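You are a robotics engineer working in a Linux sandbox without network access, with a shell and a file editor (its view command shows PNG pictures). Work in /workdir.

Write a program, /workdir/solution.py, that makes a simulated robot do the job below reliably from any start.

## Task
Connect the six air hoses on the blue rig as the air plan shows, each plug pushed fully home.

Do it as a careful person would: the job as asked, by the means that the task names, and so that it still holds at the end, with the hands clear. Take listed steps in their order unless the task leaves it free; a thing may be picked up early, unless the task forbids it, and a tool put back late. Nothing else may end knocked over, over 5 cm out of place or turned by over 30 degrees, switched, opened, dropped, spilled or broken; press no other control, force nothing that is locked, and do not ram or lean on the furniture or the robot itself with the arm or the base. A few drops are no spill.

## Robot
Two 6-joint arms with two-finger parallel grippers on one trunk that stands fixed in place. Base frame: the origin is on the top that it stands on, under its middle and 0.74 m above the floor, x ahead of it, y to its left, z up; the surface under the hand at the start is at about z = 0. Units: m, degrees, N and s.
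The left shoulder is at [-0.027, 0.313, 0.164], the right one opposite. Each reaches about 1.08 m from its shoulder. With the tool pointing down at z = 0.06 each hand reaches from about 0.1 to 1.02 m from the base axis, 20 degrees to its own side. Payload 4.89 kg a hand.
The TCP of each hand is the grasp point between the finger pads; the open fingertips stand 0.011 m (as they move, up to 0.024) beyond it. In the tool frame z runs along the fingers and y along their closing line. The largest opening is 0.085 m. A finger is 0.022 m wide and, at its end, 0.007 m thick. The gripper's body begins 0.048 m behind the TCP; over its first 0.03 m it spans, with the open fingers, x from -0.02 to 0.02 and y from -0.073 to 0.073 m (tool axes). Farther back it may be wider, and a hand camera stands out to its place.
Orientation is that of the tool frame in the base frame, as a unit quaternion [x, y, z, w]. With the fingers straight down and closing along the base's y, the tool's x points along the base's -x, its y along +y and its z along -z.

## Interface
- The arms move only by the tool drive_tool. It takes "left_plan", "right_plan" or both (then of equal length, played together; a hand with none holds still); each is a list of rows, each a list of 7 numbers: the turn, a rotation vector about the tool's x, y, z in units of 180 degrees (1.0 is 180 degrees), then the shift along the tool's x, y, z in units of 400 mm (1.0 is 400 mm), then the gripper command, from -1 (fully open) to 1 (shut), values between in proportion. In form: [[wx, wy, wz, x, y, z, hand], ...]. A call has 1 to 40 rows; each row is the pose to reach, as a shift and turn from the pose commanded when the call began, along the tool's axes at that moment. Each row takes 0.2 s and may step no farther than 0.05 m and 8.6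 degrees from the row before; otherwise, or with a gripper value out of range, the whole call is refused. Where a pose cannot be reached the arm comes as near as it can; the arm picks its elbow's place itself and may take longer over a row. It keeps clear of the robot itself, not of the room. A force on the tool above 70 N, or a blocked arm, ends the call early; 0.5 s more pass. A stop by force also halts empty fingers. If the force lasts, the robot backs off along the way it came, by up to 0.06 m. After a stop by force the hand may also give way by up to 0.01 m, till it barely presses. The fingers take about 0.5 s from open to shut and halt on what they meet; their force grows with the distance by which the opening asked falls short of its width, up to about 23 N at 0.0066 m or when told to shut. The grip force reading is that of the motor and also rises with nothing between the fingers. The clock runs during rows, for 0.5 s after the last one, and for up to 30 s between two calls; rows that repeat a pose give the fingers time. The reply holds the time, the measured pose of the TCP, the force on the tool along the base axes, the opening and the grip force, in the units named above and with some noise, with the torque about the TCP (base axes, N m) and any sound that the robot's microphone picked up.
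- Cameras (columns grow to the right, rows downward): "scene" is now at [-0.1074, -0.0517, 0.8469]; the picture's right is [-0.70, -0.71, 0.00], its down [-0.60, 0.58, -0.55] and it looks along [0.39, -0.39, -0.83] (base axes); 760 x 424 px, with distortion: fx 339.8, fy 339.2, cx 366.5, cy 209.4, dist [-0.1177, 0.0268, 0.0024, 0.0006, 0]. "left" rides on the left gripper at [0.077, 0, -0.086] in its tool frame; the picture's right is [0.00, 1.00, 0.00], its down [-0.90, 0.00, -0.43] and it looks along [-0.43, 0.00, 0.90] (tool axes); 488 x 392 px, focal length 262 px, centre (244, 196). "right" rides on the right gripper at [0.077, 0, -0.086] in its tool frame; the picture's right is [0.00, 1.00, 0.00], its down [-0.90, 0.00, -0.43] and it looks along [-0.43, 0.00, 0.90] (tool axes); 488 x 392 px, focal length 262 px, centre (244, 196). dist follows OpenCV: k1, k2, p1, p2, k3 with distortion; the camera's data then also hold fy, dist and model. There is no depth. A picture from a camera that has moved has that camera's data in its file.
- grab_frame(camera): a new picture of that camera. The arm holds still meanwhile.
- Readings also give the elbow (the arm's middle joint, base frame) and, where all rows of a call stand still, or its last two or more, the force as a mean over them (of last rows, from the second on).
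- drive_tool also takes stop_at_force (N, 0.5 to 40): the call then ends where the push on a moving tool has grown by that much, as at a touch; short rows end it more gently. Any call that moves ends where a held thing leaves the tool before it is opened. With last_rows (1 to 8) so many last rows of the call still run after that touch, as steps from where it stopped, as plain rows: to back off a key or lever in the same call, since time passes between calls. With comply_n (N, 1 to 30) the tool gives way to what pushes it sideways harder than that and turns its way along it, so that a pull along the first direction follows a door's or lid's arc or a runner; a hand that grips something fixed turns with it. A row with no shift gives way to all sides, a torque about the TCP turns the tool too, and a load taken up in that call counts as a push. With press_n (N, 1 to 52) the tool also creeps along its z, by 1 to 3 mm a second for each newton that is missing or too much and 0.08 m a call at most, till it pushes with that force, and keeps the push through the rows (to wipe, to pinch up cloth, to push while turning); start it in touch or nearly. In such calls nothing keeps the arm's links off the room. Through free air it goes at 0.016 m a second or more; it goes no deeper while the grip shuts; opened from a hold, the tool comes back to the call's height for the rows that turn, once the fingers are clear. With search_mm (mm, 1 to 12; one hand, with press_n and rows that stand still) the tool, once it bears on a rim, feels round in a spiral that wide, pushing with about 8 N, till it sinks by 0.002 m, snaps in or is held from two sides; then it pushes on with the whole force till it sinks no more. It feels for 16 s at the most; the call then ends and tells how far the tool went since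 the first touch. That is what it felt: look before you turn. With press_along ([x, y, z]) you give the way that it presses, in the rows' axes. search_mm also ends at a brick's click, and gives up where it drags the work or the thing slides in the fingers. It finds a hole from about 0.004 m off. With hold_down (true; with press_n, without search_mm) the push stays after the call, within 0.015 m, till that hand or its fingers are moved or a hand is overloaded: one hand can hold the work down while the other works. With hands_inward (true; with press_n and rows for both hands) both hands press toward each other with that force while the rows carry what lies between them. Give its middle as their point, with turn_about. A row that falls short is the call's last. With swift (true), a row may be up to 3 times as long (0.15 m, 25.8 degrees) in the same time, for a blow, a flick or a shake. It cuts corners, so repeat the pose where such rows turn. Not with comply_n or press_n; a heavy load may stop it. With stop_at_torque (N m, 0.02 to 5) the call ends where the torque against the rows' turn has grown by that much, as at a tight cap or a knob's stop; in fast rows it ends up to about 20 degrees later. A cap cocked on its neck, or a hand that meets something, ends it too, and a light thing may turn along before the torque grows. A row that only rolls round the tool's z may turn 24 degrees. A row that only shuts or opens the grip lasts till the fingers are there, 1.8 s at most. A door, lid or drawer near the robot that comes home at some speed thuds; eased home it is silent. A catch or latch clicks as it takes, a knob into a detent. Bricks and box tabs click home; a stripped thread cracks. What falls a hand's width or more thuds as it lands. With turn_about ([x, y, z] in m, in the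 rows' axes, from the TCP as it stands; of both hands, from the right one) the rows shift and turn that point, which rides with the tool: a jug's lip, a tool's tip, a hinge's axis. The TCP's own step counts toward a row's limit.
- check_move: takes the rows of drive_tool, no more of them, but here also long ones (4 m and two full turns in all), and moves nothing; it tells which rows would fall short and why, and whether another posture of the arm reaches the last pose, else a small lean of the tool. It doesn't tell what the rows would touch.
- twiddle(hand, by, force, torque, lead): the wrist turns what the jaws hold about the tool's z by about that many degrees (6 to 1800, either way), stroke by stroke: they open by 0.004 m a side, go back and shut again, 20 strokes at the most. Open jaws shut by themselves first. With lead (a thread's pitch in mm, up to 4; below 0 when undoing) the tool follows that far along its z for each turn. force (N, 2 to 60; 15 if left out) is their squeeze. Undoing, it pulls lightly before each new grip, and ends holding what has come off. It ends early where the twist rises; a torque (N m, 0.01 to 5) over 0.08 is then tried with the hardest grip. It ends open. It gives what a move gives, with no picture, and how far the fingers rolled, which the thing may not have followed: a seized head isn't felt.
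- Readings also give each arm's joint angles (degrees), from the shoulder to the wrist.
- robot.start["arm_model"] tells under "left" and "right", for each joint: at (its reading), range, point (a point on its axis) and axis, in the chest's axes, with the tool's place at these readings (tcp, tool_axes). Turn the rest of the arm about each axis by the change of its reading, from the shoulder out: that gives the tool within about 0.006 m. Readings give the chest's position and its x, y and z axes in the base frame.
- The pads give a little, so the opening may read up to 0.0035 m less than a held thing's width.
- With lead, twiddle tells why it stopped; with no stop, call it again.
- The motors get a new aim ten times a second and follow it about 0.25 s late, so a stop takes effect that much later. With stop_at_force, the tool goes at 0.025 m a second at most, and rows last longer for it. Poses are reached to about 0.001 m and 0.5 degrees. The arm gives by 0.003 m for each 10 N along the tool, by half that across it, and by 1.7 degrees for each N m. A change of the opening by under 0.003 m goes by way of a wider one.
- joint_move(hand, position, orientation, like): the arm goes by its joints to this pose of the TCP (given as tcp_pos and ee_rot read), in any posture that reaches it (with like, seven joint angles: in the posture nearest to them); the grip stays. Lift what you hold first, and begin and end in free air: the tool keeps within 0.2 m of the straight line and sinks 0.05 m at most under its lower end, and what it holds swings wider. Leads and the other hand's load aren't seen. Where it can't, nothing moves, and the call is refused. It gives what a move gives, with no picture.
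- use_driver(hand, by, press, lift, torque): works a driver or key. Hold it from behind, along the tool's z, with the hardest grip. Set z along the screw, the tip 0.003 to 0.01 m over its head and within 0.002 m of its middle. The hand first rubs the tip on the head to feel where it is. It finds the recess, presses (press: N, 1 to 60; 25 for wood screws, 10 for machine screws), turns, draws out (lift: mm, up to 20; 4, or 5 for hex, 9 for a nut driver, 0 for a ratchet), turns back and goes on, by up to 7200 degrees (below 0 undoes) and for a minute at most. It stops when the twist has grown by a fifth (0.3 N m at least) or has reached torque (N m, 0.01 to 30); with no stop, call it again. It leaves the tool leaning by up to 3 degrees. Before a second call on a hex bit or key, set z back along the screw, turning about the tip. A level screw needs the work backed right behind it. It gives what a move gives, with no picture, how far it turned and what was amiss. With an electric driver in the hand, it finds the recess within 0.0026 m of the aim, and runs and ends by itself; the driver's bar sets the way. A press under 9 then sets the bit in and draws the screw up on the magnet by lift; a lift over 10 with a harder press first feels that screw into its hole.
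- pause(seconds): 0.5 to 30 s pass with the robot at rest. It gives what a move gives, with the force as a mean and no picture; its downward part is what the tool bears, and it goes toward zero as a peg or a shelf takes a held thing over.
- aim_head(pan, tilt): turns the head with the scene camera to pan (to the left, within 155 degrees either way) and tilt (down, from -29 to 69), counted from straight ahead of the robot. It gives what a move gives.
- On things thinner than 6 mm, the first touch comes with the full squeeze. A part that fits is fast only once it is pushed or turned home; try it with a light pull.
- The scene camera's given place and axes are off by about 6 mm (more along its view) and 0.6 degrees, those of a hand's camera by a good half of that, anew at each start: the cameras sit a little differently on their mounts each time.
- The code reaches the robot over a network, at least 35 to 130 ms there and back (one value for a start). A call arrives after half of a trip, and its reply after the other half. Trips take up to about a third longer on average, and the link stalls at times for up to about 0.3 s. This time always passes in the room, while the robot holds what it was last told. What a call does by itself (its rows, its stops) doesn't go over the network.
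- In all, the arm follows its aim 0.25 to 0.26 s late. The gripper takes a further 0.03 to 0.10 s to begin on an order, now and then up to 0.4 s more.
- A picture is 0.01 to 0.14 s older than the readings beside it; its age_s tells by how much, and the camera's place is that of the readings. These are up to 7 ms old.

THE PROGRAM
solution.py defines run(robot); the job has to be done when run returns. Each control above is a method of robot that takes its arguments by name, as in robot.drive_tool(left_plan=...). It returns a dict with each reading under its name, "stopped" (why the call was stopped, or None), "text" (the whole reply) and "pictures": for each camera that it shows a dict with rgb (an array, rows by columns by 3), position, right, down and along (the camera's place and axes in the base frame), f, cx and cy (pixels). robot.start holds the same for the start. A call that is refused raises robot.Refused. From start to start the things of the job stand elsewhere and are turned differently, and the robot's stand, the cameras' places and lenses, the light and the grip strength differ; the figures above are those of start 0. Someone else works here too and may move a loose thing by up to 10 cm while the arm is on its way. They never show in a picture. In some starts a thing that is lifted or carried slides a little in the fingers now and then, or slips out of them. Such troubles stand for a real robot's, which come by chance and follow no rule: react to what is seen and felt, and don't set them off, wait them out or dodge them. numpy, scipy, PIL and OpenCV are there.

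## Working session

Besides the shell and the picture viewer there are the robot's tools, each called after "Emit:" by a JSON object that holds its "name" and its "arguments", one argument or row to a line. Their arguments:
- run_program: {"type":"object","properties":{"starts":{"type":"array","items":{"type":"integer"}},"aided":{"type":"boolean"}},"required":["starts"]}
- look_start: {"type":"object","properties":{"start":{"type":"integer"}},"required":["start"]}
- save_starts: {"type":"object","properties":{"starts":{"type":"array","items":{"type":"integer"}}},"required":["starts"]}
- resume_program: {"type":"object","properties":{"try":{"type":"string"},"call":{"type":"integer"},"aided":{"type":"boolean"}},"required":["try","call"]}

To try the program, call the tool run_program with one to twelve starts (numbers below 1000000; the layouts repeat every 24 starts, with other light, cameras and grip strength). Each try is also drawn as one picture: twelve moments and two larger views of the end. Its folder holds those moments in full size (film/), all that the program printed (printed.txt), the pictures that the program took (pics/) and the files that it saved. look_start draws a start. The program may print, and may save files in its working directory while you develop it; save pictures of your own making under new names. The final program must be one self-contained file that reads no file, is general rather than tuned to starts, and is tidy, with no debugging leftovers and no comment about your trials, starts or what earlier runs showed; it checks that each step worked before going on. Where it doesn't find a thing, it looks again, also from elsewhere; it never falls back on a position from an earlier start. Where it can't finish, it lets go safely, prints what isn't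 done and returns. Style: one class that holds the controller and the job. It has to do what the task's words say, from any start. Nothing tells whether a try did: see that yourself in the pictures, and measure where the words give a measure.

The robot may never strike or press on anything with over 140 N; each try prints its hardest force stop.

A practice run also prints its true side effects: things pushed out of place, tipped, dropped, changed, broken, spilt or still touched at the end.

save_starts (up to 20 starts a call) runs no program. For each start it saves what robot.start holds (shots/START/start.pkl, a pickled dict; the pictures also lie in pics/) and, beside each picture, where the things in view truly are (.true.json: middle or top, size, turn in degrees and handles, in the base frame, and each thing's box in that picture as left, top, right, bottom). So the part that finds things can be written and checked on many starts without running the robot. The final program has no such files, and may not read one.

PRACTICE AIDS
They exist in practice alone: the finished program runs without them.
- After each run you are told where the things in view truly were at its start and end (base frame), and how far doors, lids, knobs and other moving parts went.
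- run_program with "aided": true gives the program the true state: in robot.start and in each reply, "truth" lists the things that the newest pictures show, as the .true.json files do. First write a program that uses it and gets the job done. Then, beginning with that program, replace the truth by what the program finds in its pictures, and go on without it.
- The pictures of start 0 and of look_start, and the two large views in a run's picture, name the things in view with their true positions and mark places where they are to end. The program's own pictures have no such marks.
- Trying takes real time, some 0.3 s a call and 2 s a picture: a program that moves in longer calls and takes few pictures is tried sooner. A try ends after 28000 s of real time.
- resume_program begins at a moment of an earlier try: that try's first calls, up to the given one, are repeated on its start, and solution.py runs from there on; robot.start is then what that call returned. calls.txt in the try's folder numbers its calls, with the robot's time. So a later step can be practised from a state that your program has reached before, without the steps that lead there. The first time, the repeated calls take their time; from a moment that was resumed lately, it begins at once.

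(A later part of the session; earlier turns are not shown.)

```bash
cd /workdir; cat src/d_plan.py
```

```text
    # ------------------------------------------------------------------ choosing a grasp

    def arches(self, but=None, berth=0.007):
        """The hoses off the table but one, each as a hindrance."""
        stiffness = 1 + np.linspace(-1, 1, 31) ** 4
        return [hindrance(hose, stiffness * (1 if self.connected(colour) else 3), berth)
                for colour, hose in self.hoses.items() if colour != but]

    def strewn(self, plug):
        """The loose hoses round something that is to be gripped, as a hindrance."""
        points = np.vstack([np.zeros((0, 3))] + [hose.outline[::2] for hose in self.lying.values()])
        aside = np.linalg.norm(cross(points - plug.middle, plug.along), axis=1)
        distance = np.linalg.norm(points - plug.middle, axis=1)
        points = points[(distance < 0.18) & ((aside > 0.005) | (distance > 0.06))]
        return [hindrance(points, 3)] if len(points) else []

    @staticmethod
    def brushing(hand, q, hoses):
        """For rows of joint angles, a cost for how deeply the hand would push into these hoses."""
        part, centres, radius = arm_spheres(hand, q, GRASP_GAP)
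        centres, reach = centres[..., part > 2, :], np.float32(radius[part > 2, None])
        camera = np.float32(1 + 0.7 * (arm_model(GRASP_GAP)[1][part > 2, 6:7] > 0.03))
        depths = [((reach + hose.berth - distances(centres, hose.points)) * camera).max((-2, -3)) * hose.weight for hose in hoses]
        return 30 * sum(depth.max(-1, initial=0) for depth in depths)

    def pose_costs(self, hand, points, rots, hoses, other=None):
        """For rows of poses that the hand passes through: how tight they are; infinite where one isn't possible.

        The other arm counts as parked unless its joint angles are given.
        """
        q = inverse(hand, points, rots)
        fingertips = points[..., 2] + finger_reach(GRASP_GAP) * rots[..., 2, 2] - 0.012 * np.abs(rots[..., 2, 1])
        usable = ((q >= JOINT_LOW) & (q <= JOINT_HIGH)).all((-1, -2)) & (np.abs(np.diff(q, axis=-2)).max((-1, -2)) < 1)
        usable &= ((fingertips > 0) & (rots[..., 2, 2] < 0.3)).all(-1)
        q, out = q[usable], np.full(usable.shape, np.inf)
        if not usable.any():
            return out
        margins = self.margins(hand, q, GRASP_GAP, other=self.parking[OTHER[hand]] if other is None else other).min(-2)
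        cost = 0.5 * ramp(margins[..., 2:9].min(-1), 0.025, 0) + 0.5 * ramp(np.abs(np.sin(q[..., 4])).min(-1), 0.55, 0.3)
        cost += 0.5 * ramp(np.minimum(q - JOINT_LOW, JOINT_HIGH - q).min((-1, -2)), 0.15, 0)
        cost += 0.4 * ramp(margins[..., [1, 10]].min(-1), 0.004, 0)
        free = margins.min(-1) >= 0
        cost[free] += self.brushing(hand, q[free], hoses)
        out[usable] = np.where(free, cost, np.inf)
        return out

    def ground(self, points):
        """The height of the rig or the table under these points."""
        return np.max([box[4] * (box_distance((points - self.rig) * LEVEL - UP, box) < 0) for box in RIG_BOXES], 0)

    def grasps(self, hand, plug, part, hoses, other=None):
        """The ways in which a hand can go in to grip this part of a plug."""
        spot = plug.middle - 0.035 * (part == "hose") * plug.along
        height = spot[2] - self.ground(spot)
        depths = (0.012, 0.007) if height > 0.015 else (np.clip(height - 0.001, 0.002, 0.006),)
        grips = [(*grip_pose(part, *grip, depth), 0.3 * (depth < depths[0])) for grip in GRIPS[part] for depth in depths]
        at, axes, shallow = map(np.array, zip(*grips))
        frames = frame(plug.along, UP + [1e-3, 0, 0]) @ frame(UP, heading(np.arange(0, 360, 15)))
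        way_in = at[:, None] - np.array([[0], [0.035], [LEAD_IN]]) * axes[:, None, :, 2]
        points, rots = plug.shoulder + way_in @ frames.transpose(0, 2, 1)[:, None], frames[:, None] @ axes
        costs = self.pose_costs(hand, points, rots[:, :, None], hoses, other) + shallow
        q = inverse(hand, points[:, :, 0], rots)
        return [SimpleNamespace(cost=costs[i, k], hand=hand, plug=plug, part=part, frame=frames[i], at=at[k], axes=axes[k],
                                q=q[i, k], inward=plug.inward @ frames[i], ready=part != "hose", unseen=0)
                for i, k in np.argwhere(np.isfinite(costs))]

    @remembered
    def fit_table(self, hold, port, second):
        """For each azimuth, the cost of pushing a plug held like this into a port, and the joint angles on the way."""
        home, upright, z = self.port(port, hold.hand), plug_frame(AZIMUTHS), hold.axes[:, 2]
        way = hold.at - np.vstack([np.outer(DESCENT, UP), RELEASE * z, RELEASE * z + 0.07 * unit(UP + z)])
        poses = home + way @ upright.transpose(0, 2, 1), (upright @ hold.axes)[:, None]
        hoses = self.arches(hold.plug.colour)
        hoses += [hindrance(hose_curve(self.port(twin_port(port)), -UP, home, -UP), 1.5)] * second
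        costs = self.pose_costs(hold.hand, *poses, hoses) + 0.2 * abs(z[2] - 0.7)
        costs += sum(0.8 * ramp(heading(AZIMUTHS) @ side, 0.7, 1) for name, side in self.blocked if name == port)
        return costs, np.nan_to_num(inverse(hold.hand, *poses))

    @remembered
    def fit_goals(self, hold, helper=None):
        """Where a hand can go to fit its plug, with a helper's hand waiting near.

        The columns are the cost, the plug's side that faces the hose's other port, the port, and each hand's joint angles.
        """
        hand, colour, rows = hold.hand, hold.plug.colour, []
        for port in self.free_ports(colour):
            costs, way = self.fit_table(hold, port, helper is None)
            usable = np.flatnonzero(costs < costs.min() + 2)
            facing = unit((self.port(twin_port(port)) - self.port(port)) * LEVEL) @ plug_frame(AZIMUTHS)
            if helper is None:
                rows += [(costs[k], facing[k], port, way[k, 0]) for k in usable]
            elif len(usable):
                later = min(np.sort(self.fit_table(usual_hold(hand, colour, "sleeve", grip), twin_port(port), True)[0])[:2].mean()
                            for grip in GRIPS["sleeve"])
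                q, waiting = self.waiting_places(helper, port)
                bearings = unit((self.held_pose(helper, q)[0] - self.port(port)) * LEVEL)
                for k in usable[::len(usable) // 15 + 1] if len(q) and np.isfinite(later) else []:
                    apart = arms_apart(hand, way[k, [0, -1], None], GRASP_GAP, q, GRASP_GAP).min(0)
                    total = costs[k] + later + waiting + ramp(apart, 0.05, 0) + ramp(bearings @ heading(AZIMUTHS[k]), 0.1, 0.9)
                    rows += [(total[i], facing[k], port, way[k, 0], q[i])
                             for i in np.argsort(total + 99 * (apart < 0.003))[:8] if apart[i] > 0.003]
        return [np.array(column) for column in zip(*rows)] or [np.zeros(0), np.zeros((0, 3))]

    def best_fit_goals(self, hold, *helper):
        """The best of those goals. A hose falls over where its bend is turned away from its other port."""
        costs, facing, *columns = self.fit_goals(hold, *helper)
        costs = costs + 0.7 * (hold.inward @ hold.inward - facing @ hold.inward)
        best = np.argsort(costs)[:100]
        return [column[best] for column in (costs, *columns)]

    def fitting_cost(self, hand, colour, hold=None):
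        """The least cost of fitting the free plugs of a hose with this hand, the next of them with this hold."""
        helper = [] if self.home(colour) else [usual_hold(OTHER[hand], colour, "stem", (0, 1))]
        holds = [hold] if hold else [usual_hold(hand, colour, "sleeve", grip) for grip in GRIPS["sleeve"]]
        return min(np.append(self.best_fit_goals(hold, *helper)[0], [9, 9])[:2].mean() for hold in holds)

    def clutter(self, option, views):
        """How much of other hoses and plugs shows where the fingers would come down."""
        tips = option.at[2] + finger_reach(GRASP_GAP) * option.axes[2, 2]
        beside = option.plug.shoulder + np.array([(-0.003, y, tips + z) for y in (-0.02, -0.016, -0.012, 0.012, 0.016, 0.02)
                                                  for z in np.arange(-0.015, 0.016, 0.003)]) @ option.frame.T
        shares = [np.max([sample(self.tint(view, colour), project(view, beside)) for colour in PLAN], 0).mean()
                  for view in views if visible(view, beside).mean() > 0.9]
        return min(shares, default=0.05)

    def misses(self, option):
        """How often a grasp like this one has failed."""
        return sum(old.hand == option.hand and np.linalg.norm(old.plug.middle - option.plug.middle) < 0.012
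                   and old.frame[:, 0] @ option.frame[:, 0] > 0.8 for old in self.missed)

    def handles(self, hose):
        """Places along a lying hose, each as the plug that would be gripped there by its hose."""
        found = []
        for k in range(3, len(hose.line) - 3, 2):
            point, along = hose.line[k], hose.ways[k] * (1 if 2 * k > len(hose.line) else -1)
            if point[2] < 0.009:
                point, along = point * LEVEL + WIDTHS["hose"] / 2 * UP, unit(along * LEVEL)
            tail = HOSE_LENGTH * max(k / len(hose.line), 1 - k / len(hose.line))
            if hose.seen[k] > 0.4:
                found.append(plug_at(hose.plugs[0].colour, point + 0.047 * along, along, 0.8 * hose.seen[k], tail=tail))
        return found

    def choose_pick(self, hands, colour, views):
        """The best way to pick up a hose, or the free end of one; it also settles which hand is to fit the plugs."""
        plugs = [self.loose[colour]] if colour in self.loose else self.lying[colour].plugs
        ideal = {hand: self.fitting_cost(hand, colour) for hand in self.rig_fit}
        for parts in (("sleeve", "stem"), ("sleeve", "stem", "hose")):
            options = []
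            for hand, part in product(hands, parts):
                fitter = {"sleeve": hand, "stem": OTHER[hand], "hose": min(ideal, key=ideal.get)}[part]
                if ideal.get(fitter, 9) > min(ideal.values()) + 3:
                    continue
                for plug in plugs + (self.handles(self.lying[colour]) if part == "hose" and colour in self.lying else []):
                    for option in self.grasps(hand, plug, part, self.arches() + self.strewn(plug)):
                        option.fitter, later = fitter, ideal[fitter] + {"sleeve": PASSING, "stem": 0.2, "hose": 2 * PASSING}[part]
                        if part == "sleeve":
                            option.ready = self.fitting_cost(hand, colour, option) < later
                            later = min(later, self.fitting_cost(hand, colour, option))
                        option.cost += later + self.stem_cost(option) + 1 - plug.score + 1.2 * self.misses(option)
                        options.append(option)
            options = sorted(options, key=lambda option: option.cost)[:30]
            for option in options if colour in self.lying else []:
                option.cost += 8 * self.clutter(option, views)
            options.sort(key=lambda option: option.cost)
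            best = next((option for option in options if self.lifting(option, option.q) is not None), None)
            if best and best.cost < min(ideal.values()) + 2 * PASSING:
                break
        return best

    @staticmethod
    def stem_cost(option):
        """How much a grip on the stem is in the way of the hand that is to take the sleeve."""
        return (option.part == "stem") * (0.3 * (option.axes[2, 0] < 0) + 0.5 * max(option.axes[2, 2], 0))

    def catches(self, hand, plug, other, twist):
        """The ways for the empty hand to take the plug that the other one offers at these joint angles, best first."""
        colour, giver = plug.colour, self.held[OTHER[hand]]
        hoses = self.arches(colour, 0.03) + [hindrance(self.hose_to(plug, other), 3)]
        options = self.grasps(hand, plug, "sleeve" if hand == self.fitter else "stem", hoses, other)
        for option in options:
            option.later = self.fitting_cost(hand, colour, option) if hand == self.fitter else 0
            option.cost += option.later + self.stem_cost(option) + self.misses(option)
            option.cost += 0.02 * np.abs(option.q - self.joints(hand)).max() ** 2
        options.sort(key=lambda option: option.cost)
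        sides = [option.frame.tobytes() for option in options]
        options = [option for k, option in enumerate(options) if sides[:k].count(sides[k]) < 3 and option.later < 9][:30]
        for option in options:
            starts = [(option, option.q)] + [(giver, other)] * (not self.home(colour))
            starts.sort(key=lambda start: start[0].hand != self.fitter)
            if starts[0][0].hand == self.fitter and all(hold.ready for hold, _ in starts):
                option.cost += min([entry[0] for entry in self.fittings(starts, twist, 8)], default=9) - option.later
        return sorted(options, key=lambda option: option.cost)

    # ------------------------------------------------------------------ choosing where to carry a plug

    def free_ports(self, colour):
        return [name for name in PLAN[colour] if name not in self.seated]

    def connected(self, colour):
        return not self.free_ports(colour)

    def home(self, colour):
        """The plugs of a hose that are home, each as its shoulder and axes."""
        return [(self.port(name), plug_frame(0)) for name in PLAN[colour] if name in self.seated]

    @staticmethod
    def held_pose(hold, q):
        """The shoulder and axes of a held plug at these joint angles."""
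        p, rot = forward(hold.hand, q)
        axes = rot @ hold.axes.T
        return p - axes @ hold.at, axes

    def offered(self, hold, q):
        """The plug that a hand offers to the other: the one it holds if the first is home, else the one that hangs."""
        (shoulder, axes), plug = self.held_pose(hold, q), hold.plug
        if self.home(plug.colour):
            return plug_at(plug.colour, shoulder, axes[:, 2], doubt=0.025, inward=axes @ hold.inward)
        shoulder, along = hanging_from(hold, shoulder, axes)
        return plug_at(plug.colour, shoulder, along, doubt=0.08, inward=side_toward(along, UP, 0.3))

    def hose_to(self, plug, q=None):
        """The curve of a hose from its plug that is home, or else is held at these joint angles, to this one."""
        ends = self.home(plug.colour) or [self.held_pose(hold, self.joints(hand) if q is None else q)
                                          for hand, hold in self.held.items()]
        return hose_curve(ends[0][0], ends[0][1][:, 2], plug.shoulder, plug.along)

    def strain(self, moves):
        """For holds with rows of joint angles along the first axis: the length of hose needed, and the twist gained."""
        ends = self.home(moves[0][0].plug.colour) + [self.held_pose(hold, q) for hold, q in moves]
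        if len(ends) < 2:
            return np.zeros(moves[0][1].shape[:-1]), np.zeros(moves[0][1].shape[1:-1])
        length, angle = hose_strain(*ends)
        return length + HOSE_LENGTH - min(hold.plug.tail for hold, _ in moves), wrap(np.diff(angle, axis=0)).sum(0)

    def move_costs(self, moves, twist, weight):
        """For holds with their joint angles and goals: the cost of going there straight, and the hose's twist then."""
        t = np.linspace(0, 1, 17).reshape((-1,) + (1,) * moves[0][2].ndim)
        length, gained = self.strain([(hold, q + t * (goals - q)) for hold, q, goals in moves])
        travel = sum(np.abs((goals - q) * JOINT_WEIGHT).max(-1) ** 2 for _, q, goals in moves)
        return 0.04 * travel + weight * (twist + gained) ** 2 + ramp(length.max(0), 0.28, 0.4), twist + gained

    def fittings(self, starts, twist, count):
        """From holds with their joint angles, the fitter's first: so many goals over a port, with that port; best first."""
        if not len(self.fit_goals(*[hold for hold, _ in starts])[0]):
            return []
        costs, ports, *goals = self.best_fit_goals(*[hold for hold, _ in starts])
        costs = costs + self.move_costs([(*start, goal) for start, goal in zip(starts, goals)], twist, 0.15)[0]
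        best = np.argsort(costs)[:count]
        if len(starts) == 2:
            own, other = [q + np.linspace(0.1, 0.9, 6)[:, None, None] * (goal[best] - q) for (_, q), goal in zip(starts, goals)]
            costs[best] += ramp(arms_apart(starts[0][0].hand, own, GRASP_GAP, other, GRASP_GAP), 0, -0.06).sum(0) / 3
        return [(costs[k], {hold.hand: goal[k] for (hold, _), goal in zip(starts, goals)}, str(ports[k]))
                for k in best[np.argsort(costs[best])]]

    def poises(self, hold, shoulders, frames, other=None):
        """Of these poses for a held plug, the possible ones: their joint angles and costs."""
        points, rots = shoulders + frames @ hold.at, frames @ hold.axes
        way = points[:, None] - np.array([[0], [LEAD_IN]]) * rots[:, None, :, 2]
        costs = self.pose_costs(hold.hand, way, rots[:, None], self.arches(hold.plug.colour, 0.02), other)
        q, costs = inverse(hold.hand, points, rots)[np.isfinite(costs)], costs[np.isfinite(costs)]
        solid, soft = self.load_margins(hold, q, False)
        return q[solid > 0.02], (costs + 1.5 * ramp(soft, 0.05, 0))[solid > 0.02]

    @remembered
    def waiting_places(self, hold, port):
        """Where a hand can hold its plug while the other plug of the hose goes down into a port."""
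        bearing, out, height, swing, pitch, roll = self.rng.uniform((0, 0.06, 0.13, -70, 0, 0), (360, 0.24, 0.3, 70, 100, 360),
                                                                    (9000, 6)).T
        shoulders = self.port(port) * LEVEL + out[:, None] * heading(bearing) + height[:, None] * UP
        frames = plug_frame(bearing + swing, pitch, roll)
        needed = [hose_strain((self.port(port) + rise * UP, plug_frame(0)), (shoulders, frames))[0] for rise in (0, DESCENT[0])]
        keep = np.max(needed, 0) < hold.plug.tail - 0.045
        q, costs = self.poises(hold, shoulders[keep], frames[keep])
        best = np.argsort(costs + self.rng.uniform(0, 0.5, len(q)))[:160]
        return q[best], costs[best]

    def showing_places(self, hold):
        """Where a hand can hold its plug so that the other one hangs in the open, best low over the bare table."""
        samples = self.rng.uniform((0.22, -0.35, 0.17, 0, 85, 0), (self.rig[0] + 0.2, 0.35, 0.4, 360, 150, 360), (6000, 6))
        tips, frames = samples[:, :3] - STEM[1] * UP, plug_frame(*samples[:, 3:].T)
        keep = np.min([self.off_rig(tips), self.off_card(tips), off_spheres(tips, self.hose_points(hold.plug.colour)),
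                       off_spheres(tips, MAST) - 0.08], 0) > 0.12
        q, costs = self.poises(hold, (samples[:, :3] - hanging_from(hold, 0, frames)[0])[keep], frames[keep])
        shoulders, frames = self.held_pose(hold, q)
        below = shoulders * LEVEL
        bare = np.min([self.off_rig(below), self.off_card(below), off_spheres(below, self.feet()), below[:, 1] - self.rig[1] + 0.45], 0)
        return q, costs + 0.6 * ramp(bare, 0.15, 0) + shoulders[:, 2] - 0.4 + 0.4 * (1 + frames[:, 2] @ hold.inward) ** 2

    def meetings(self, hold):
        """Goals for a hand at which the other one can take the plug that it offers, best first."""
        hand, seats = hold.hand, [name for name in PLAN[hold.plug.colour] if name in self.seated]
        q, costs = self.waiting_places(hold, *seats) if seats else self.showing_places(hold)
        travel, twists = self.move_costs([(hold, self.joints(hand), q)], self.twist, 0.03)
        costs, found = costs + travel, []
        for k in np.argsort(costs + self.rng.uniform(0, 0.6, len(q)))[:40]:
            options = self.catches(OTHER[hand], self.offered(hold, q[k]), q[k], twists[k])
            if options:
                found.append((costs[k] + np.mean([option.cost for option in options[:3]]) + 1 / len(options), {hand: q[k]}))
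            if len(found) == 16:
                break
        return sorted(found, key=lambda entry: entry[0])

    def partings(self, hold):
        """Goals for both hands at which this plug is held where it would hang from the other anyway, best first."""
        keeper, found = self.held[OTHER[hold.hand]], []
        q, costs = self.showing_places(keeper)
        costs = costs + 0.04 * np.abs((q - self.joints(keeper.hand)) * JOINT_WEIGHT).max(-1) ** 2
        for k in np.argsort(costs)[:16]:
            shoulder = hanging_from(keeper, *self.held_pose(keeper, q[k]))[0] + (0.015 + 0.7 * (keeper.plug.tail - hold.plug.tail)) * UP
            own, total = self.poises(hold, shoulder, plug_frame(*self.rng.uniform(0, (360, 45, 360), (150, 3)).T), q[k])
            if len(own):
                moves = [(hold, self.joints(hold.hand), own), (keeper, self.joints(keeper.hand), q[k, None])]
                total += costs[k] + self.move_costs(moves, self.twist, 0.05)[0]
                found.append((total.min(), {hold.hand: own[total.argmin()], keeper.hand: q[k]}))
        return sorted(found, key=lambda entry: entry[0])

    # ------------------------------------------------------------------ carrying

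    def load_margins(self, hold, q, hanging):
        """The free distance of a held plug, and of one that hangs from it, from solid things and from other hoses."""
        shoulder, axes = self.held_pose(hold, q)
        load, width = [shoulder + t * axes[..., 2] for t in (-0.01, 0.012, 0.028)], [0.008] * 3
        if hanging:
            far = hanging_from(hold, shoulder, axes)[0] - STEM[1] * UP
            load, width = load + [shoulder + t * (far - shoulder) for t in (0.5, 0.75, 1)], width + [0.04] * 3
        load = np.stack(load, -2)
        fixed = np.vstack([self.seated_plugs(hold.hand), MAST] + [self.body(hand)[:4] for hand in HANDS]
                          + [self.body(hand) for hand in HANDS if hand not in self.held])
        solid = np.min([self.off_rig(load), self.off_card(load), load[..., 2], off_spheres(load, fixed)], 0)
        return (solid - width).min(-1), (off_spheres(load, self.hose_points(hold.plug.colour)) - width).min(-1)

    def hose_margin(self, moves):
        """For holds with rows of joint angles: how far their hose is from winding round a hand."""
        plug = moves[0][0].plug
        ends = [(shoulder, axes[..., 2]) for shoulder, axes in self.home(plug.colour) + [self.held_pose(*move) for move in moves]]
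        ends += [hanging_from(moves[0][0], *self.held_pose(*moves[0]))]
        curve, margins = hose_curve(*ends[0], *ends[1])[:, 4:-4:2, None], []
        for hold, q in moves:
            part, centres, radius = arm_spheres(hold.hand, q, WIDTHS["sleeve"])
            margins += [(np.linalg.norm(curve - centres[:, None, part > 2], axis=-1) - radius[part > 2]).min((1, 2)),
                        -0.05 * (link_axes(q)[:, 5, 2] - 0.4)]
        return np.min(margins, 0)

    def carry_margins(self, steps, room):
        """The margins of the arms that hold a hose, of its plugs, and of its length, for rows of their joint angles."""
        moves = [(self.held[hand], q) for hand, q in steps.items()]
        hanging = len(self.free_ports(moves[0][0].plug.colour)) > len(moves)
        columns = [HOSE_LENGTH - 0.025 - self.strain(moves)[0], self.hose_margin(moves) if room else np.ones(len(moves[0][1]))]
        for hold, q in moves:
            solid, soft = self.load_margins(hold, q, hanging)
            columns += [self.margins(hold.hand, q, room=room, other=steps.get(OTHER[hold.hand]), but=hold.plug.colour),
                        solid, soft if room else solid]
        return np.column_stack(columns)

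    def lifting(self, hold, q):
        """Steps that raise a plug from these joint angles till it, or one that hangs from it, is clear; None if none do."""
        hand, (shoulder, _), (p, rot) = hold.hand, self.held_pose(hold, q), forward(hold.hand, q)
        outward = unit((p - self.body(hand)[0, :3]) * LEVEL)
        drifts = [heading(180) * 0.45] * int(self.off_card(shoulder) < 0.15) + [0 * outward, 0.2 * outward, -0.3 * outward]
        heights = (0.118, 0.105, shoulder[2] + 0.01) if self.home(hold.plug.colour) else (0.32, 0.22, 0.13, 0.05)
        for height, drift in product(heights, drifts):
            rise = height - shoulder[2]
            if rise < 0.009:
                return q[None]
            steps = inverse(hand, p + np.linspace(0.008 * UP, rise * (UP + drift), 20), rot[None])
            free = self.clearance(hand, steps, gap=WIDTHS["sleeve"], other=self.parking[OTHER[hand]])
            if free.min() > -0.002 and np.abs(np.diff(steps, axis=0)).max() < 0.5:
                return steps
        return None

    def plan_carry(self, entries):
        """The first of these goals to which there is a way that doesn't wind the hose up, and the steps of that way."""
        for room, turns, count in ((0.015, 120, 3), (0.003, 200, 5), (0.0, 300, 8)):
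            for entry in entries[:count]:
                hands = list(entry[1])

                def parted(q):
                    return {hand: q[:, 6 * k:6 * k + 6] for k, hand in enumerate(hands)}

                start, goal = np.concatenate([self.joints(hand) for hand in hands]), np.concatenate(list(entry[1].values()))
                steps = self.route(start, goal, np.tile(JOINT_WEIGHT, len(hands)), lambda q: self.carry_margins(parted(q), room), turns)
                if steps is not None:
                    twist = self.twist + self.strain([(self.held[hand], q) for hand, q in parted(steps).items()])[1]
                    if abs(twist) < max(4.2, abs(self.twist)) or not room:
                        return entry, parted(steps), twist
        raise Failed("no way to carry the hose on")
```

```bash
cd /workdir; sed -n 1,290p src/e_job.py
```

```text
    # ------------------------------------------------------------------ finding the hoses

    def use(self, hand, gap):
        """Gives this hand the room to work, unless the other one holds a plug."""
        if OTHER[hand] not in self.held:
            self.park(OTHER[hand])
        self.working, self.gap[hand] = hand, gap

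    def nearest_hand(self, place):
        return min(self.rig_fit, key=lambda hand: np.linalg.norm(self.body(hand)[0, :3] - place) + 0.1 * self.rng.random())

    def survey(self, side):
        """Pictures that cover the table on one side of the rig."""
        x, y = np.mgrid[-0.36:0.18:0.03, -0.015:0.53:0.03]
        spots = self.rig + np.stack([x, side * y, 0 * x + SLEEVE[2]], -1).reshape(-1, 3)
        spots = spots[np.min([self.off_rig(spots * LEVEL), self.off_card(spots), off_spheres(spots, self.feet())], 0) > 0.01]
        near, seen, tried = distances(spots, spots) < 0.16, np.zeros(len(spots)), np.zeros(len(spots))
        views = []
        for _ in range(5):
            need = np.interp(seen, (0, 1, 1.6), (1, 0.25, 0)) * 0.5 ** tried
            patch = near[np.argmax(near @ need)]
            if need[patch].sum() < 6:
                break
            targets = spots[patch & (need >= np.median(need[patch]))]
            reach = {hand: np.linalg.norm(self.body(hand)[0, :2] - targets.mean(0)[:2]) for hand in self.rig_fit}
            for hand in sorted(reach, key=lambda hand: abs(reach[hand] - 0.4) + 0.15 * (hand != self.working)):
                self.use(hand, FULL_GAP)
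                view = self.look_at(hand, targets, (0.38, 0.46), (55, 70, 88), lambda back, _: -2 * back[:, 2], 0.05)
                if view is not None:
                    views.append(view)
                    seen += visible(view, spots) * ramp(np.linalg.norm(spots - view.pos, axis=1), 0.7, 0.55)
                    break
            tried += patch
        return views

    def views_round(self, hand, targets, ranges, elevations, count):
        """Pictures of a wide place from several sides."""
        self.use(hand, FULL_GAP)
        views = []

        def cost(back, _):
            return sum(2 * ramp(back @ unit(view.pos - targets.mean(0)), 0.7, 1) for view in views) - back[:, 2]

        for _ in range(count):
            view = self.look_at(hand, targets, ranges, elevations, cost, 0.04)
            views += [view] * (view is not None)
        return views

    def find_hose(self, colour, views, centre, size):
        """Finds a hose that lies loose, with its plugs and its line, and says whether it did."""
        plugs = self.find_plugs(colour, views, centre * LEVEL + SLEEVE[2] * UP, (*size, 0), True)
        if not plugs or plugs[0].score < 0.6:
            raised = self.find_plugs(colour, views, centre * LEVEL + 0.055 * UP, (*np.minimum(size, 0.22), 0.045), False)
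            plugs = raised if raised and raised[0].score > max([0.5] + [plug.score for plug in plugs]) else plugs
        if not plugs or plugs[0].score < 0.4:
            self.lying.pop(colour, None)
            return False
        plugs = plugs[:1] + [plug for plug in plugs[1:] if np.linalg.norm(plug.middle - plugs[0].middle) < 0.25][:1]
        line = self.trace(plugs[0], plugs[1] if plugs[1:] and plugs[1].score > 0.5 else None, views)
        for plug in plugs:
            plug.inward = side_toward(plug.along, line.mean(0) - plug.shoulder, 0.015)
        ways = unit(np.gradient(line, axis=0))
        seen = self.hose_evidence(colour, views, line, ways)
        sure = np.minimum(maximum_filter1d(seen, 3, origin=1), maximum_filter1d(seen, 3, origin=-1)) > 0.45
        sure &= distances(line, np.array([plug.shoulder + CONE[0] * plug.along for plug in plugs])).min(-1) > 0.009
        outline = [point + way * shift for point, way in zip(line[sure], ways[sure]) for shift in (-0.003, 0, 0.003)]
        outline = np.array(outline + [plug.shoulder + t * plug.along for plug in plugs if plug.score > 0.5 or plug is plugs[0]
                                      for t in np.r_[-0.021:-0.002:0.003, 0.004:0.03:0.003]])
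        self.lying[colour] = SimpleNamespace(plugs=plugs, line=line, ways=ways, seen=minimum_filter1d(seen, 3),
                                             outline=outline, under=[])
        return True

    def note_crossings(self, colour, views):
        """Records which hoses hide a bit of this one, in the pictures that look at that bit from most nearly above."""
        hose = self.lying[colour]
        weights = np.array([visible(view, hose.outline) * unit(view.pos - hose.outline)[:, 2] ** 8 for view in views])

        def share(name):
            like = [sample(self.tint(view, name), project(view, hose.outline)) for view in views]
            return (weights * like).sum(0) / (weights.sum(0) + 0.02)

        hose.under = [name for name, other in self.lying.items() if name != colour and np.any(
            (share(name) - share(colour) > 0.7) & (distances(hose.outline, other.outline).min(-1) < 0.025))]

    def find_hoses(self):
        """Surveys the table and the rig and finds all hoses that still lie there."""
        first, second = (1, -1) if self.working == "left" else (-1, 1)
        self.overview = self.survey(first) + self.survey(second)
        self.overview += self.views_round(self.working, np.array([self.port(name) for name in PORTS]), (0.36, 0.44), (60, 85), 2)
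        for colour in PLAN:
            if colour not in self.seated.values():
                self.find_hose(colour, self.overview, self.rig + (-0.04, 0.04, 0), (0.36, 0.57))
        for colour in self.lying:
            self.note_crossings(colour, self.overview)

    def close_views(self, hand, targets, preferred, elevations, views, count=2):
        """Adds pictures of a place, each from well apart of the others, till there are so many."""
        def cost(back, _):
            return preferred(back) + sum(3 * ramp(np.abs(back @ unit(view.pos - targets.mean(0))), 0.65, 0.95)
                                         for view in views)

        for _ in range(count - len(views)):
            view = self.look_at(hand, targets, (0.2, 0.25, 0.32), elevations, cost, room=0.02)
            views = views + [view] * (view is not None)
        if not views:
            raise Failed("no place to look from")
        return views

    def sight_lying(self, colour):
        """Picks the hand for a hose on the table and takes a close look with it."""
        if colour in self.fallen:
            place = self.fallen.pop(colour)
            views = self.views_round(self.nearest_hand(place), place + 0.14 * heading(np.arange(0, 360, 30)), (0.4, 0.46), (55, 70, 88), 3)
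            self.overview += views
            if views:
                self.find_hose(colour, views, place, (0.27, 0.27))
        if colour not in self.lying:
            self.find_hoses()
        if colour not in self.lying:
            raise Failed("the %s hose was not found" % colour)
        hose, option = self.lying[colour], self.choose_pick(HANDS, colour, self.overview)
        hand, aim = (option.hand, option.plug) if option else (self.working, hose.plugs[0])
        targets = np.vstack([aim.middle] + [plug.middle for plug in hose.plugs] + [hose.outline[::len(hose.outline) // 3]])
        self.use(hand, FULL_GAP)
        views = self.close_views(hand, targets, lambda back: 1.5 * np.abs(back @ aim.along) - back[:, 2], (45, 60, 75, 88), [])
        if not self.find_hose(colour, views, hose.plugs[0].middle, (0.15, 0.15)):
            raise Failed("the %s hose is not where it was" % colour)
        self.note_crossings(colour, views)
        return hand, views

    def pinned(self, plug, views):
        """Whether two pictures from well apart both show the plug."""
        backs = np.reshape([unit(view.pos - plug.middle) for view in views
                            if self.plug_scores(plug.colour, [view], plug.shoulder, plug.along) > 0.5], (-1, 3))
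        return np.abs(backs @ backs.T).min(initial=1) < 0.9

    def sight_plug(self, hand, colour, pointing=-0.4 * UP):
        """Measures the pose of a hose's free or offered plug, from close by. Returns the pictures, or None if it isn't there."""
        guess, views = self.loose[colour], []
        self.use(hand, GRASP_GAP)
        for count in (2, 3, 4, 5):
            targets = guess.shoulder + np.outer([0, -0.015, -0.03], guess.along)
            targets = np.vstack([targets, guess.middle + 0.45 * guess.doubt * heading(np.arange(0, 360, 120))])
            views = self.close_views(hand, targets, lambda back: 1.5 * (back @ guess.along) ** 2, (5, 20, 32, 45, 60, 80), views, count)
            plugs = self.find_plugs(colour, views, guess.middle, np.full(3, max(guess.doubt, 0.03)), False, 4, pointing)
            for plug in plugs:
                if self.pinned(plug, views):
                    self.note_loose(plug)
                    return views
            if plugs and plugs[0].score > 0.45:
                guess = plug_at(colour, plugs[0].shoulder, plugs[0].along, doubt=max(guess.doubt * 0.7, 0.03))
            elif count > 2:
                break
        return None

    def sight_loose(self, colour):
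        """Picks the hand for the free end of a hose whose other plug is home and takes a close look with it."""
        if colour not in self.loose:
            self.search_loose(colour)
        option = self.choose_pick(HANDS, colour, [])
        hand = option.hand if option else self.working
        views = self.sight_plug(hand, colour)
        if views is None:
            self.mistaken.append(self.loose.pop(colour).middle)
            raise Failed("the free %s plug was not where it was expected" % colour)
        return hand, views

    def search_loose(self, colour):
        """Looks for the free plug of a half connected hose everywhere within the hose's reach."""
        base = self.home(colour)[0][0] * LEVEL
        views = self.views_round(self.nearest_hand(base), base + 0.14 * heading(np.arange(0, 360, 30)) + 0.02 * UP, (0.4, 0.46), (50, 65, 85), 4)
        plugs = []
        for height, size, lying in ((0.07, (0.1, 0.1, 0.063), False), (0.07, (0.31, 0.31, 0.063), False), (0.007, (0.31, 0.31, 0), True)):
            plugs += self.find_plugs(colour, views, base + height * UP, size, lying, 5) if views else []
        if not plugs:
            raise Failed("the free %s plug was not found" % colour)
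        plug = max(plugs, key=lambda plug: plug.score - 0.25 * sum(np.linalg.norm(plug.middle - place) < 0.02 for place in self.mistaken))
        self.note_loose(plug_at(colour, plug.shoulder, plug.along, doubt=0.04))

    def search_held(self, hold):
        """Looks for the plug that a hand offers everywhere round and under that hand. Says whether it was found."""
        colour, hand = hold.plug.colour, OTHER[hold.hand]
        size = np.array([0.12, 0.12, 0.12] if self.home(colour) else [0.16, 0.16, 0.22])
        centre = self.held_pose(hold, self.joints(hold.hand))[0] - (size[2] - 0.08) * UP
        targets = centre + 0.6 * size * np.array(list(product((-1, 1), repeat=3)))
        views = self.views_round(hand, targets, (0.33, 0.4, 0.47), (5, 20, 35, 50), 3)
        plugs = self.find_plugs(colour, views, centre, size, False) if views else []
        if plugs:
            self.note_loose(plug_at(colour, plugs[0].shoulder, plugs[0].along, doubt=0.04))
        return bool(plugs)

    def sight_offer(self, hold):
        """Measures the pose of the plug that a hand offers, and returns the pictures."""
        colour, taker = hold.plug.colour, OTHER[hold.hand]
        expected = self.loose[colour]
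        views = self.sight_plug(taker, colour, expected.along * (1.0 if self.home(colour) and self.holds(hold) else 0.7))
        if not views and self.home(colour) and hold.part == "sleeve" and self.holds(hold):
            return []
        views = views or (self.search_held(hold) and self.sight_plug(taker, colour))
        self.check_holds()
        if not views:
            hold.unseen += 1
            if hold.unseen == 2:
                self.set_down()
            raise Failed("the offered %s plug was not seen" % colour)
        plug = self.loose[colour]
        plug.inward = side_toward(plug.along, expected.inward if self.home(colour) else UP, 0.3)
        return views

    def note_loose(self, plug):
        """Records where the plug is that is to be taken next, and the hose that leads to it."""
        self.loose[plug.colour], self.hoses[plug.colour] = plug, self.hose_to(plug)

    def note_held(self):
        """Records where the hose in the hands is."""
        hold = list(self.held.values())[-1]
        colour = hold.plug.colour
        if len(self.held) == 1:
            self.note_loose(self.offered(hold, self.joints(hold.hand)))
        else:
            shoulder, axes = self.held_pose(hold, self.joints(hold.hand))
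            self.loose.pop(colour, None)
            self.hoses[colour] = self.hose_to(plug_at(colour, shoulder, axes[:, 2]))

    # ------------------------------------------------------------------ handling a plug

    def sight_again(self, option, views):
        """The pose of what is to be gripped, from one more picture taken just before it."""
        plug, view = option.plug, self.look(option.hand)
        if plug.tail < HOSE_LENGTH:
            shifts = np.arange(-0.008, 0.0081, 0.001)[:, None] * option.frame[:, 1]
            points = plug.shoulder + shifts[:, None] - np.outer([0.039, 0.047, 0.055], plug.along)
            scores = self.hose_evidence(plug.colour, [view], points, plug.along).mean(-1)
            shoulder, along, score = plug.shoulder + shifts[scores.argmax()], plug.along, scores.max()
        else:
            prior = self.lying_prior(plug.middle[2] < 0.01)
            shoulder, along = self.fit_plug(plug.colour, views + [view], plug.shoulder, plug.along, prior)
            score = sample(self.tint(view, plug.colour), project(view, shoulder - np.outer([0.005, 0.012, 0.019], along))).max()
            shoulder, along = laid_flat(shoulder, along, 0.0015)
        if score < 0.25 and visible(view, plug.middle, plug.colour) > 0.9:
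            raise Failed("the %s hose is no longer there" % plug.colour)
        return shoulder, along

    def take(self, option, views):
        """Goes in to grip, and records how the thing sits in the fingers."""
        hand, rot = option.hand, option.frame @ option.axes
        self.use(hand, GRASP_GAP)
        try:
            self.go(hand, inverse(hand, option.plug.shoulder + option.frame @ option.at - LEAD_IN * rot[:, 2], rot), room=0.02)
            shoulder, along = self.sight_again(option, views) if views else (option.plug.shoulder, option.plug.along)
            axes = frame(along, option.frame[:, 0])
            goal, rot = shoulder + axes @ option.at, axes @ option.axes
            self.line(hand, goal - 0.03 * rot[:, 2], rot, hold=0, stop_at_force=8)
            if not self.line(hand, goal, step=0.005, hold=2, stop_at_force=8):
                self.line(hand, self.aim[hand][0] - 0.001 * rot[:, 2])
            p, rot = self.pose(hand)
            if np.linalg.norm(p - goal) < 0.004:
                self.line(hand, gap=0.0, hold=1)
            if not self.holds(option):
                self.let_go(hand)
                raise Failed("the %s hose was missed" % option.plug.colour)
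        except Failed:
            self.missed.append(option)
            raise
        flat = [1, 0, 1]
        option.at, option.axes = (p - shoulder) @ axes * flat, frame(rot[:, 2] @ axes * flat, rot[:, 0] @ axes * flat)
        self.held[hand] = option

    def holds(self, hold):
        """Whether the fingers have what they were meant to take."""
        excess = self.state[hold.hand + "_finger_gap"] - WIDTHS[hold.part]
        return self.gap[hold.hand] == 0 and -0.0035 < excess < 0.0015

    def let_go(self, hand):
        """Opens the fingers a little and takes them away."""
        self.held.pop(hand, None)
        self.line(hand, gap=GRASP_GAP - 0.002, hold=1)
        self.shift(hand, -RELEASE * self.aim[hand][1][:, 2], hold=0, stop_at_force=8)
        self.withdraw(hand)

    def check_holds(self):
        """Notes which hands have lost their plug."""
        for hand, hold in list(self.held.items()):
            gap, colour = self.state[hand + "_finger_gap"], hold.plug.colour
            if gap < 0.002:
                self.give_up(hand)
                raise Failed("the %s hose slipped from the %s hand" % (colour, hand))
            if not self.holds(hold):
                hold.ready = False
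```

```bash
cd /workdir; sed -n 291,560p src/e_job.py
```

```text
    def give_up(self, hand):
        """Lets a plug go where it will."""
        colour, place = self.held[hand].plug.colour, self.aim[hand][0] * LEVEL
        self.let_go(hand)
        self.loose.pop(colour, None)
        if self.held:
            self.note_held()
        elif not self.home(colour):
            self.hoses.pop(colour, None)
            self.fallen[colour] = place

    def haul(self, steps, speed=0.6):
        """Moves the hands that hold a hose through these steps."""
        whole = self.follow(steps, speed)
        self.check_holds()
        if self.state["stopped"]:
            hand = max(steps, key=lambda hand: np.linalg.norm(self.state[hand + "_contact_force"]))
            if not self.withdraw(hand):
                self.give_up(hand)
                raise Failed("the %s hand was caught and has let go" % hand)
            self.check_holds()
        self.note_held()
        if not whole:
            raise Failed("the hose was held up on the way")

    def carry(self, entries):
        """Takes the hose to the first of these goals that can be reached, and returns that entry."""
        entry, steps, twist = self.plan_carry(entries)
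        self.haul(steps)
        self.twist = twist
        return entry

    def lift(self, hold):
        steps = self.lifting(hold, self.joints(hold.hand))
        if steps is not None and len(steps) > 1:
            self.haul({hold.hand: steps}, 0.4)

    def snapped(self):
        return "snap" in str(self.state.get("heard"))

    def find_hole(self, hand, over, axes):
        """Taps round a port with the plug, which may have pivoted in the fingers, till its tip sinks in.

        The hand is at over when the tip should touch the port's mouth. Returns whether the hole was found.
        """
        spots = np.stack(np.meshgrid(np.arange(-24, 25), np.arange(-8, 9)), -1).reshape(-1, 2) * 0.0005
        prior = (((spots - (-0.001, 0)) / (0.003, 0.001)) ** 2).sum(-1)
        cost, touches, rot = prior, np.zeros((0, 3)), self.aim[hand][1]
        for _ in range(14):
            spot, hover = over + axes[:, :2] @ spots[cost.argmin()], np.append(touches[:, 2], 0).min() - 0.003
            rows = np.vstack([self.aim[hand][0] * LEVEL + (over[2] - hover) * UP]
                             + [spot - depth * UP for depth in np.r_[hover, np.arange(hover, 0.0085, 0.001)]])
            self.drive({hand: (rows, np.tile(rot, (len(rows), 1, 1)))}, stop_at_force=3)
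            self.check_holds()
            touches = np.vstack([touches, (self.aim[hand][0] - over) @ axes])
            if touches[-1, 2] > 0.005:
                return True
            if touches[-1, 2] < -0.012:
                break
            misfit = touches[:, 2] - np.interp(distances(spots, touches[:, :2]), *MOUTH)
            level = np.median(misfit, -1, keepdims=True)
            cost = prior + (level[:, 0] / 0.0013) ** 2 + 4 * np.log1p(((misfit - level) / 0.0008) ** 2).sum(-1)
        return False

    def press(self, hand, height):
        """Pushes a plug down the rest of this height. Says whether it snapped in."""
        self.line(hand, self.aim[hand][0] - (max(height, 0) + 0.007) * UP, step=0.002, stop_at_force=22)
        return self.snapped()

    def push_home(self, hold, port):
        """Feels the held plug into its port and presses it till it snaps in. Says whether it did."""
        hand, home = hold.hand, self.port(port, hold.hand)
        axes = frame(-UP, self.aim[hand][1] @ hold.axes[0])
        seated, rot = home + axes @ hold.at, axes @ hold.axes
        arrived = self.line(hand, seated + (STEM[1] + 0.006) * UP, rot, step=0.01, hold=2, stop_at_force=8)
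        self.check_holds()
        if arrived and self.find_hole(hand, seated + STEM[1] * UP, axes):
            # The hole sets a pivoted plug straight again.
            aside = axes @ ((self.aim[hand][0] - seated) @ axes * (0.15, 0.7, 0))
            self.line(hand, seated + aside + 0.016 * UP, step=0.002, hold=0, stop_at_force=15)
            if self.snapped() or self.press(hand, self.aim[hand][0][2] - seated[2]):
                return True
            self.check_holds()
            height = self.aim[hand][0][2] - seated[2]
            if 0.002 < height < 0.019:
                # Something may be under the fingertips, so they take the sleeve higher up.
                self.line(hand, gap=0.02, hold=1)
                self.line(hand, self.aim[hand][0] + 0.008 * UP, step=0.004)
                self.line(hand, gap=0.0, hold=1)
                hold.at = hold.at - 0.008 * UP
                if self.holds(hold) and self.press(hand, height):
                    return True
        self.line(hand, self.aim[hand][0] * LEVEL + (seated[2] + DESCENT[0]) * UP, step=0.005, stop_at_force=14)
        self.check_holds()
        return False

    def set_down(self):
        """Lowers whatever the hands hold as far as they can go, and lets it go."""
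        for hand, hold in list(self.held.items()):
            del self.held[hand]
            for _ in range(2):
                if not self.shift(hand, -0.35 * UP, stop_at_force=4):
                    break
            self.held[hand] = hold
            self.give_up(hand)

    # ------------------------------------------------------------------ the job

    def pick_up(self, colour):
        """Takes a hose from the table, or its free end from wherever that has come to rest."""
        hand, views = (self.sight_loose if self.home(colour) else self.sight_lying)(colour)
        if colour != self.next_hose():
            return
        option = self.choose_pick([hand], colour, views)
        if option is None:
            raise Failed("no way to take the %s hose" % colour)
        self.take(option, views)
        self.fitter, self.twist = option.fitter, 0.0
        self.lying.pop(colour, None)

    def pass_on(self, hold):
        """One hand offers a plug and the other takes it."""
        colour, taker = hold.plug.colour, OTHER[hold.hand]
        self.twist *= len(self.home(colour))
        self.carry(self.meetings(hold))
        views = self.sight_offer(hold)
        options = self.catches(taker, self.loose[colour], self.joints(hold.hand), self.twist)
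        if not options:
            raise Failed("no way to take the offered %s plug" % colour)
        self.take(options[0], views)
        if self.home(colour) or np.linalg.norm(self.aim[taker][0] - self.aim[hold.hand][0]) < 0.45 * hold.plug.tail:
            self.let_go(hold.hand)
        self.note_held()

    def fit(self, hold):
        """Pushes a plug home, while the other hand holds the other end if that isn't home yet."""
        hand, colour, hold.ready = hold.hand, hold.plug.colour, False
        starts = [(self.held[name], self.joints(name)) for name in (hand, OTHER[hand]) if name in self.held]
        port = self.carry(self.fittings(starts, self.twist, 100))[2]
        if not self.push_home(hold, port):
            self.blocked.append((port, self.aim[hand][1] @ hold.axes[0]))
            raise Failed("the %s plug did not go in" % colour)
        self.seated[port] = colour
        del self.held[hand]
        if self.held:
            self.note_held()
        else:
            self.loose.pop(colour)
            self.hoses[colour] = hose_curve(self.port(port), -UP, self.port(twin_port(port)), -UP)
        self.let_go(hand)
        self.plans.clear()
        if not self.held:
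            self.inspect()

    def release(self, hold):
        """Lets one end of a hose go, if that can be done from where it would hang from the other hand anyway."""
        try:
            self.carry(self.partings(hold))
        finally:
            if len(self.held) == 2:
                self.give_up(hold.hand)

    def work_on(self, colour):
        """Does the next step with a hose."""
        holds = sorted(self.held.values(), key=lambda hold: (hold.ready, hold.hand != self.fitter))
        if not holds:
            return self.pick_up(colour)
        hold = holds[0]
        if len(holds) == 1:
            self.lift(hold)
            self.use(hold.hand, 0.0)
        if hold.ready and hold.hand == self.fitter and len(holds) == len(self.free_ports(colour)):
            self.fit(hold)
        elif len(holds) == 1:
            self.pass_on(hold)
        else:
            self.release(hold)

    def next_hose(self):
        """The hose to work on: one that is begun, else the next in the plan, unless another lies over its ports."""
        def rank(colour):
            return self.failures[colour] // 5 - 2 * len(self.home(colour))

        for hold in self.held.values():
            return hold.plug.colour
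        waiting = [colour for colour in PLAN if not self.connected(colour) and self.failures[colour] < 20]
        if not waiting:
            return None
        first = min(waiting, key=rank)
        span = np.linspace(*[self.port(name)[:2] for name in PLAN[first]], 12)
        across = [colour for colour in waiting if colour in self.lying
                  and (distances(self.lying[colour].outline[:, :2], span).min(-1) < 0.025).sum() > 2]
        return min(across + [first], key=rank)

    def prepare(self):
        self.find_rig()
        self.choose_parking()
        for hand in HANDS[::-1]:
            self.use(hand, FULL_GAP)
            self.calibrate(hand)
        if not self.rig_fit:
            raise Failed("the ports were not found")
        self.find_hoses()

    def connect_all(self):
        for _ in range(200):
            colour = self.next_hose()
            if colour is None:
                return
            try:
                self.work_on(colour)
            except (Failed, self.robot.Refused) as trouble:
                print("%s; trying again" % trouble)
                self.failures[colour] += 1
                self.plans.clear()
                if self.failures[colour] % 5 == 0:
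                    self.set_down()

    def inspect(self):
        """Looks the rig over: notes how its hoses stand, and takes a plug that is not home as not connected."""
        hand, rises = self.working, np.arange(0.001, 0.032, 0.002)
        targets = np.array([self.port(name) + rise * UP for name in PORTS for rise in (0, 0.14)])
        views = self.views_round(hand, targets, (0.36, 0.42), (30, 45, 65), 4)
        if not views:
            return
        empty = [name for view in views for name in self.spot_ports(view, 0.003)]
        for name, colour in list(self.seated.items()):
            shoulders = self.port(name, hand) + rises[:, None] * UP
            scores = self.plug_scores(colour, views, shoulders, 0 * shoulders - UP)
            if scores[:2].max() < (0.25 if name in empty else scores.max() - 0.3):
                print("the %s plug is not home in port %s" % (colour, name))
                del self.seated[name]
                self.loose.pop(colour, None)
                self.hoses.pop(colour, None)
                if self.home(colour):
                    self.note_loose(plug_at(colour, shoulders[scores.argmax()], -UP))
        for colour in filter(self.connected, PLAN):
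            line = self.trace(*[plug_at(colour, self.port(name, hand), -UP) for name in PLAN[colour]], views)
            if self.hose_evidence(colour, views, line, unit(np.gradient(line, axis=0))).mean() > 0.25:
                self.hoses[colour] = line[np.linspace(0, len(line) - 1, 31).round().astype(int)]

    def run(self):
        try:
            self.prepare()
            self.connect_all()
        except (Failed, self.robot.Refused) as trouble:
            print("giving up: %s" % trouble)
        self.set_down()
        for hand in self.parking:
            self.park(hand)
        left = [colour for colour in PLAN if not self.connected(colour)]
        print("not connected: " + ", ".join(left) if left else "all six hoses are connected")


def run(robot):
    HoseJob(robot).run()
```

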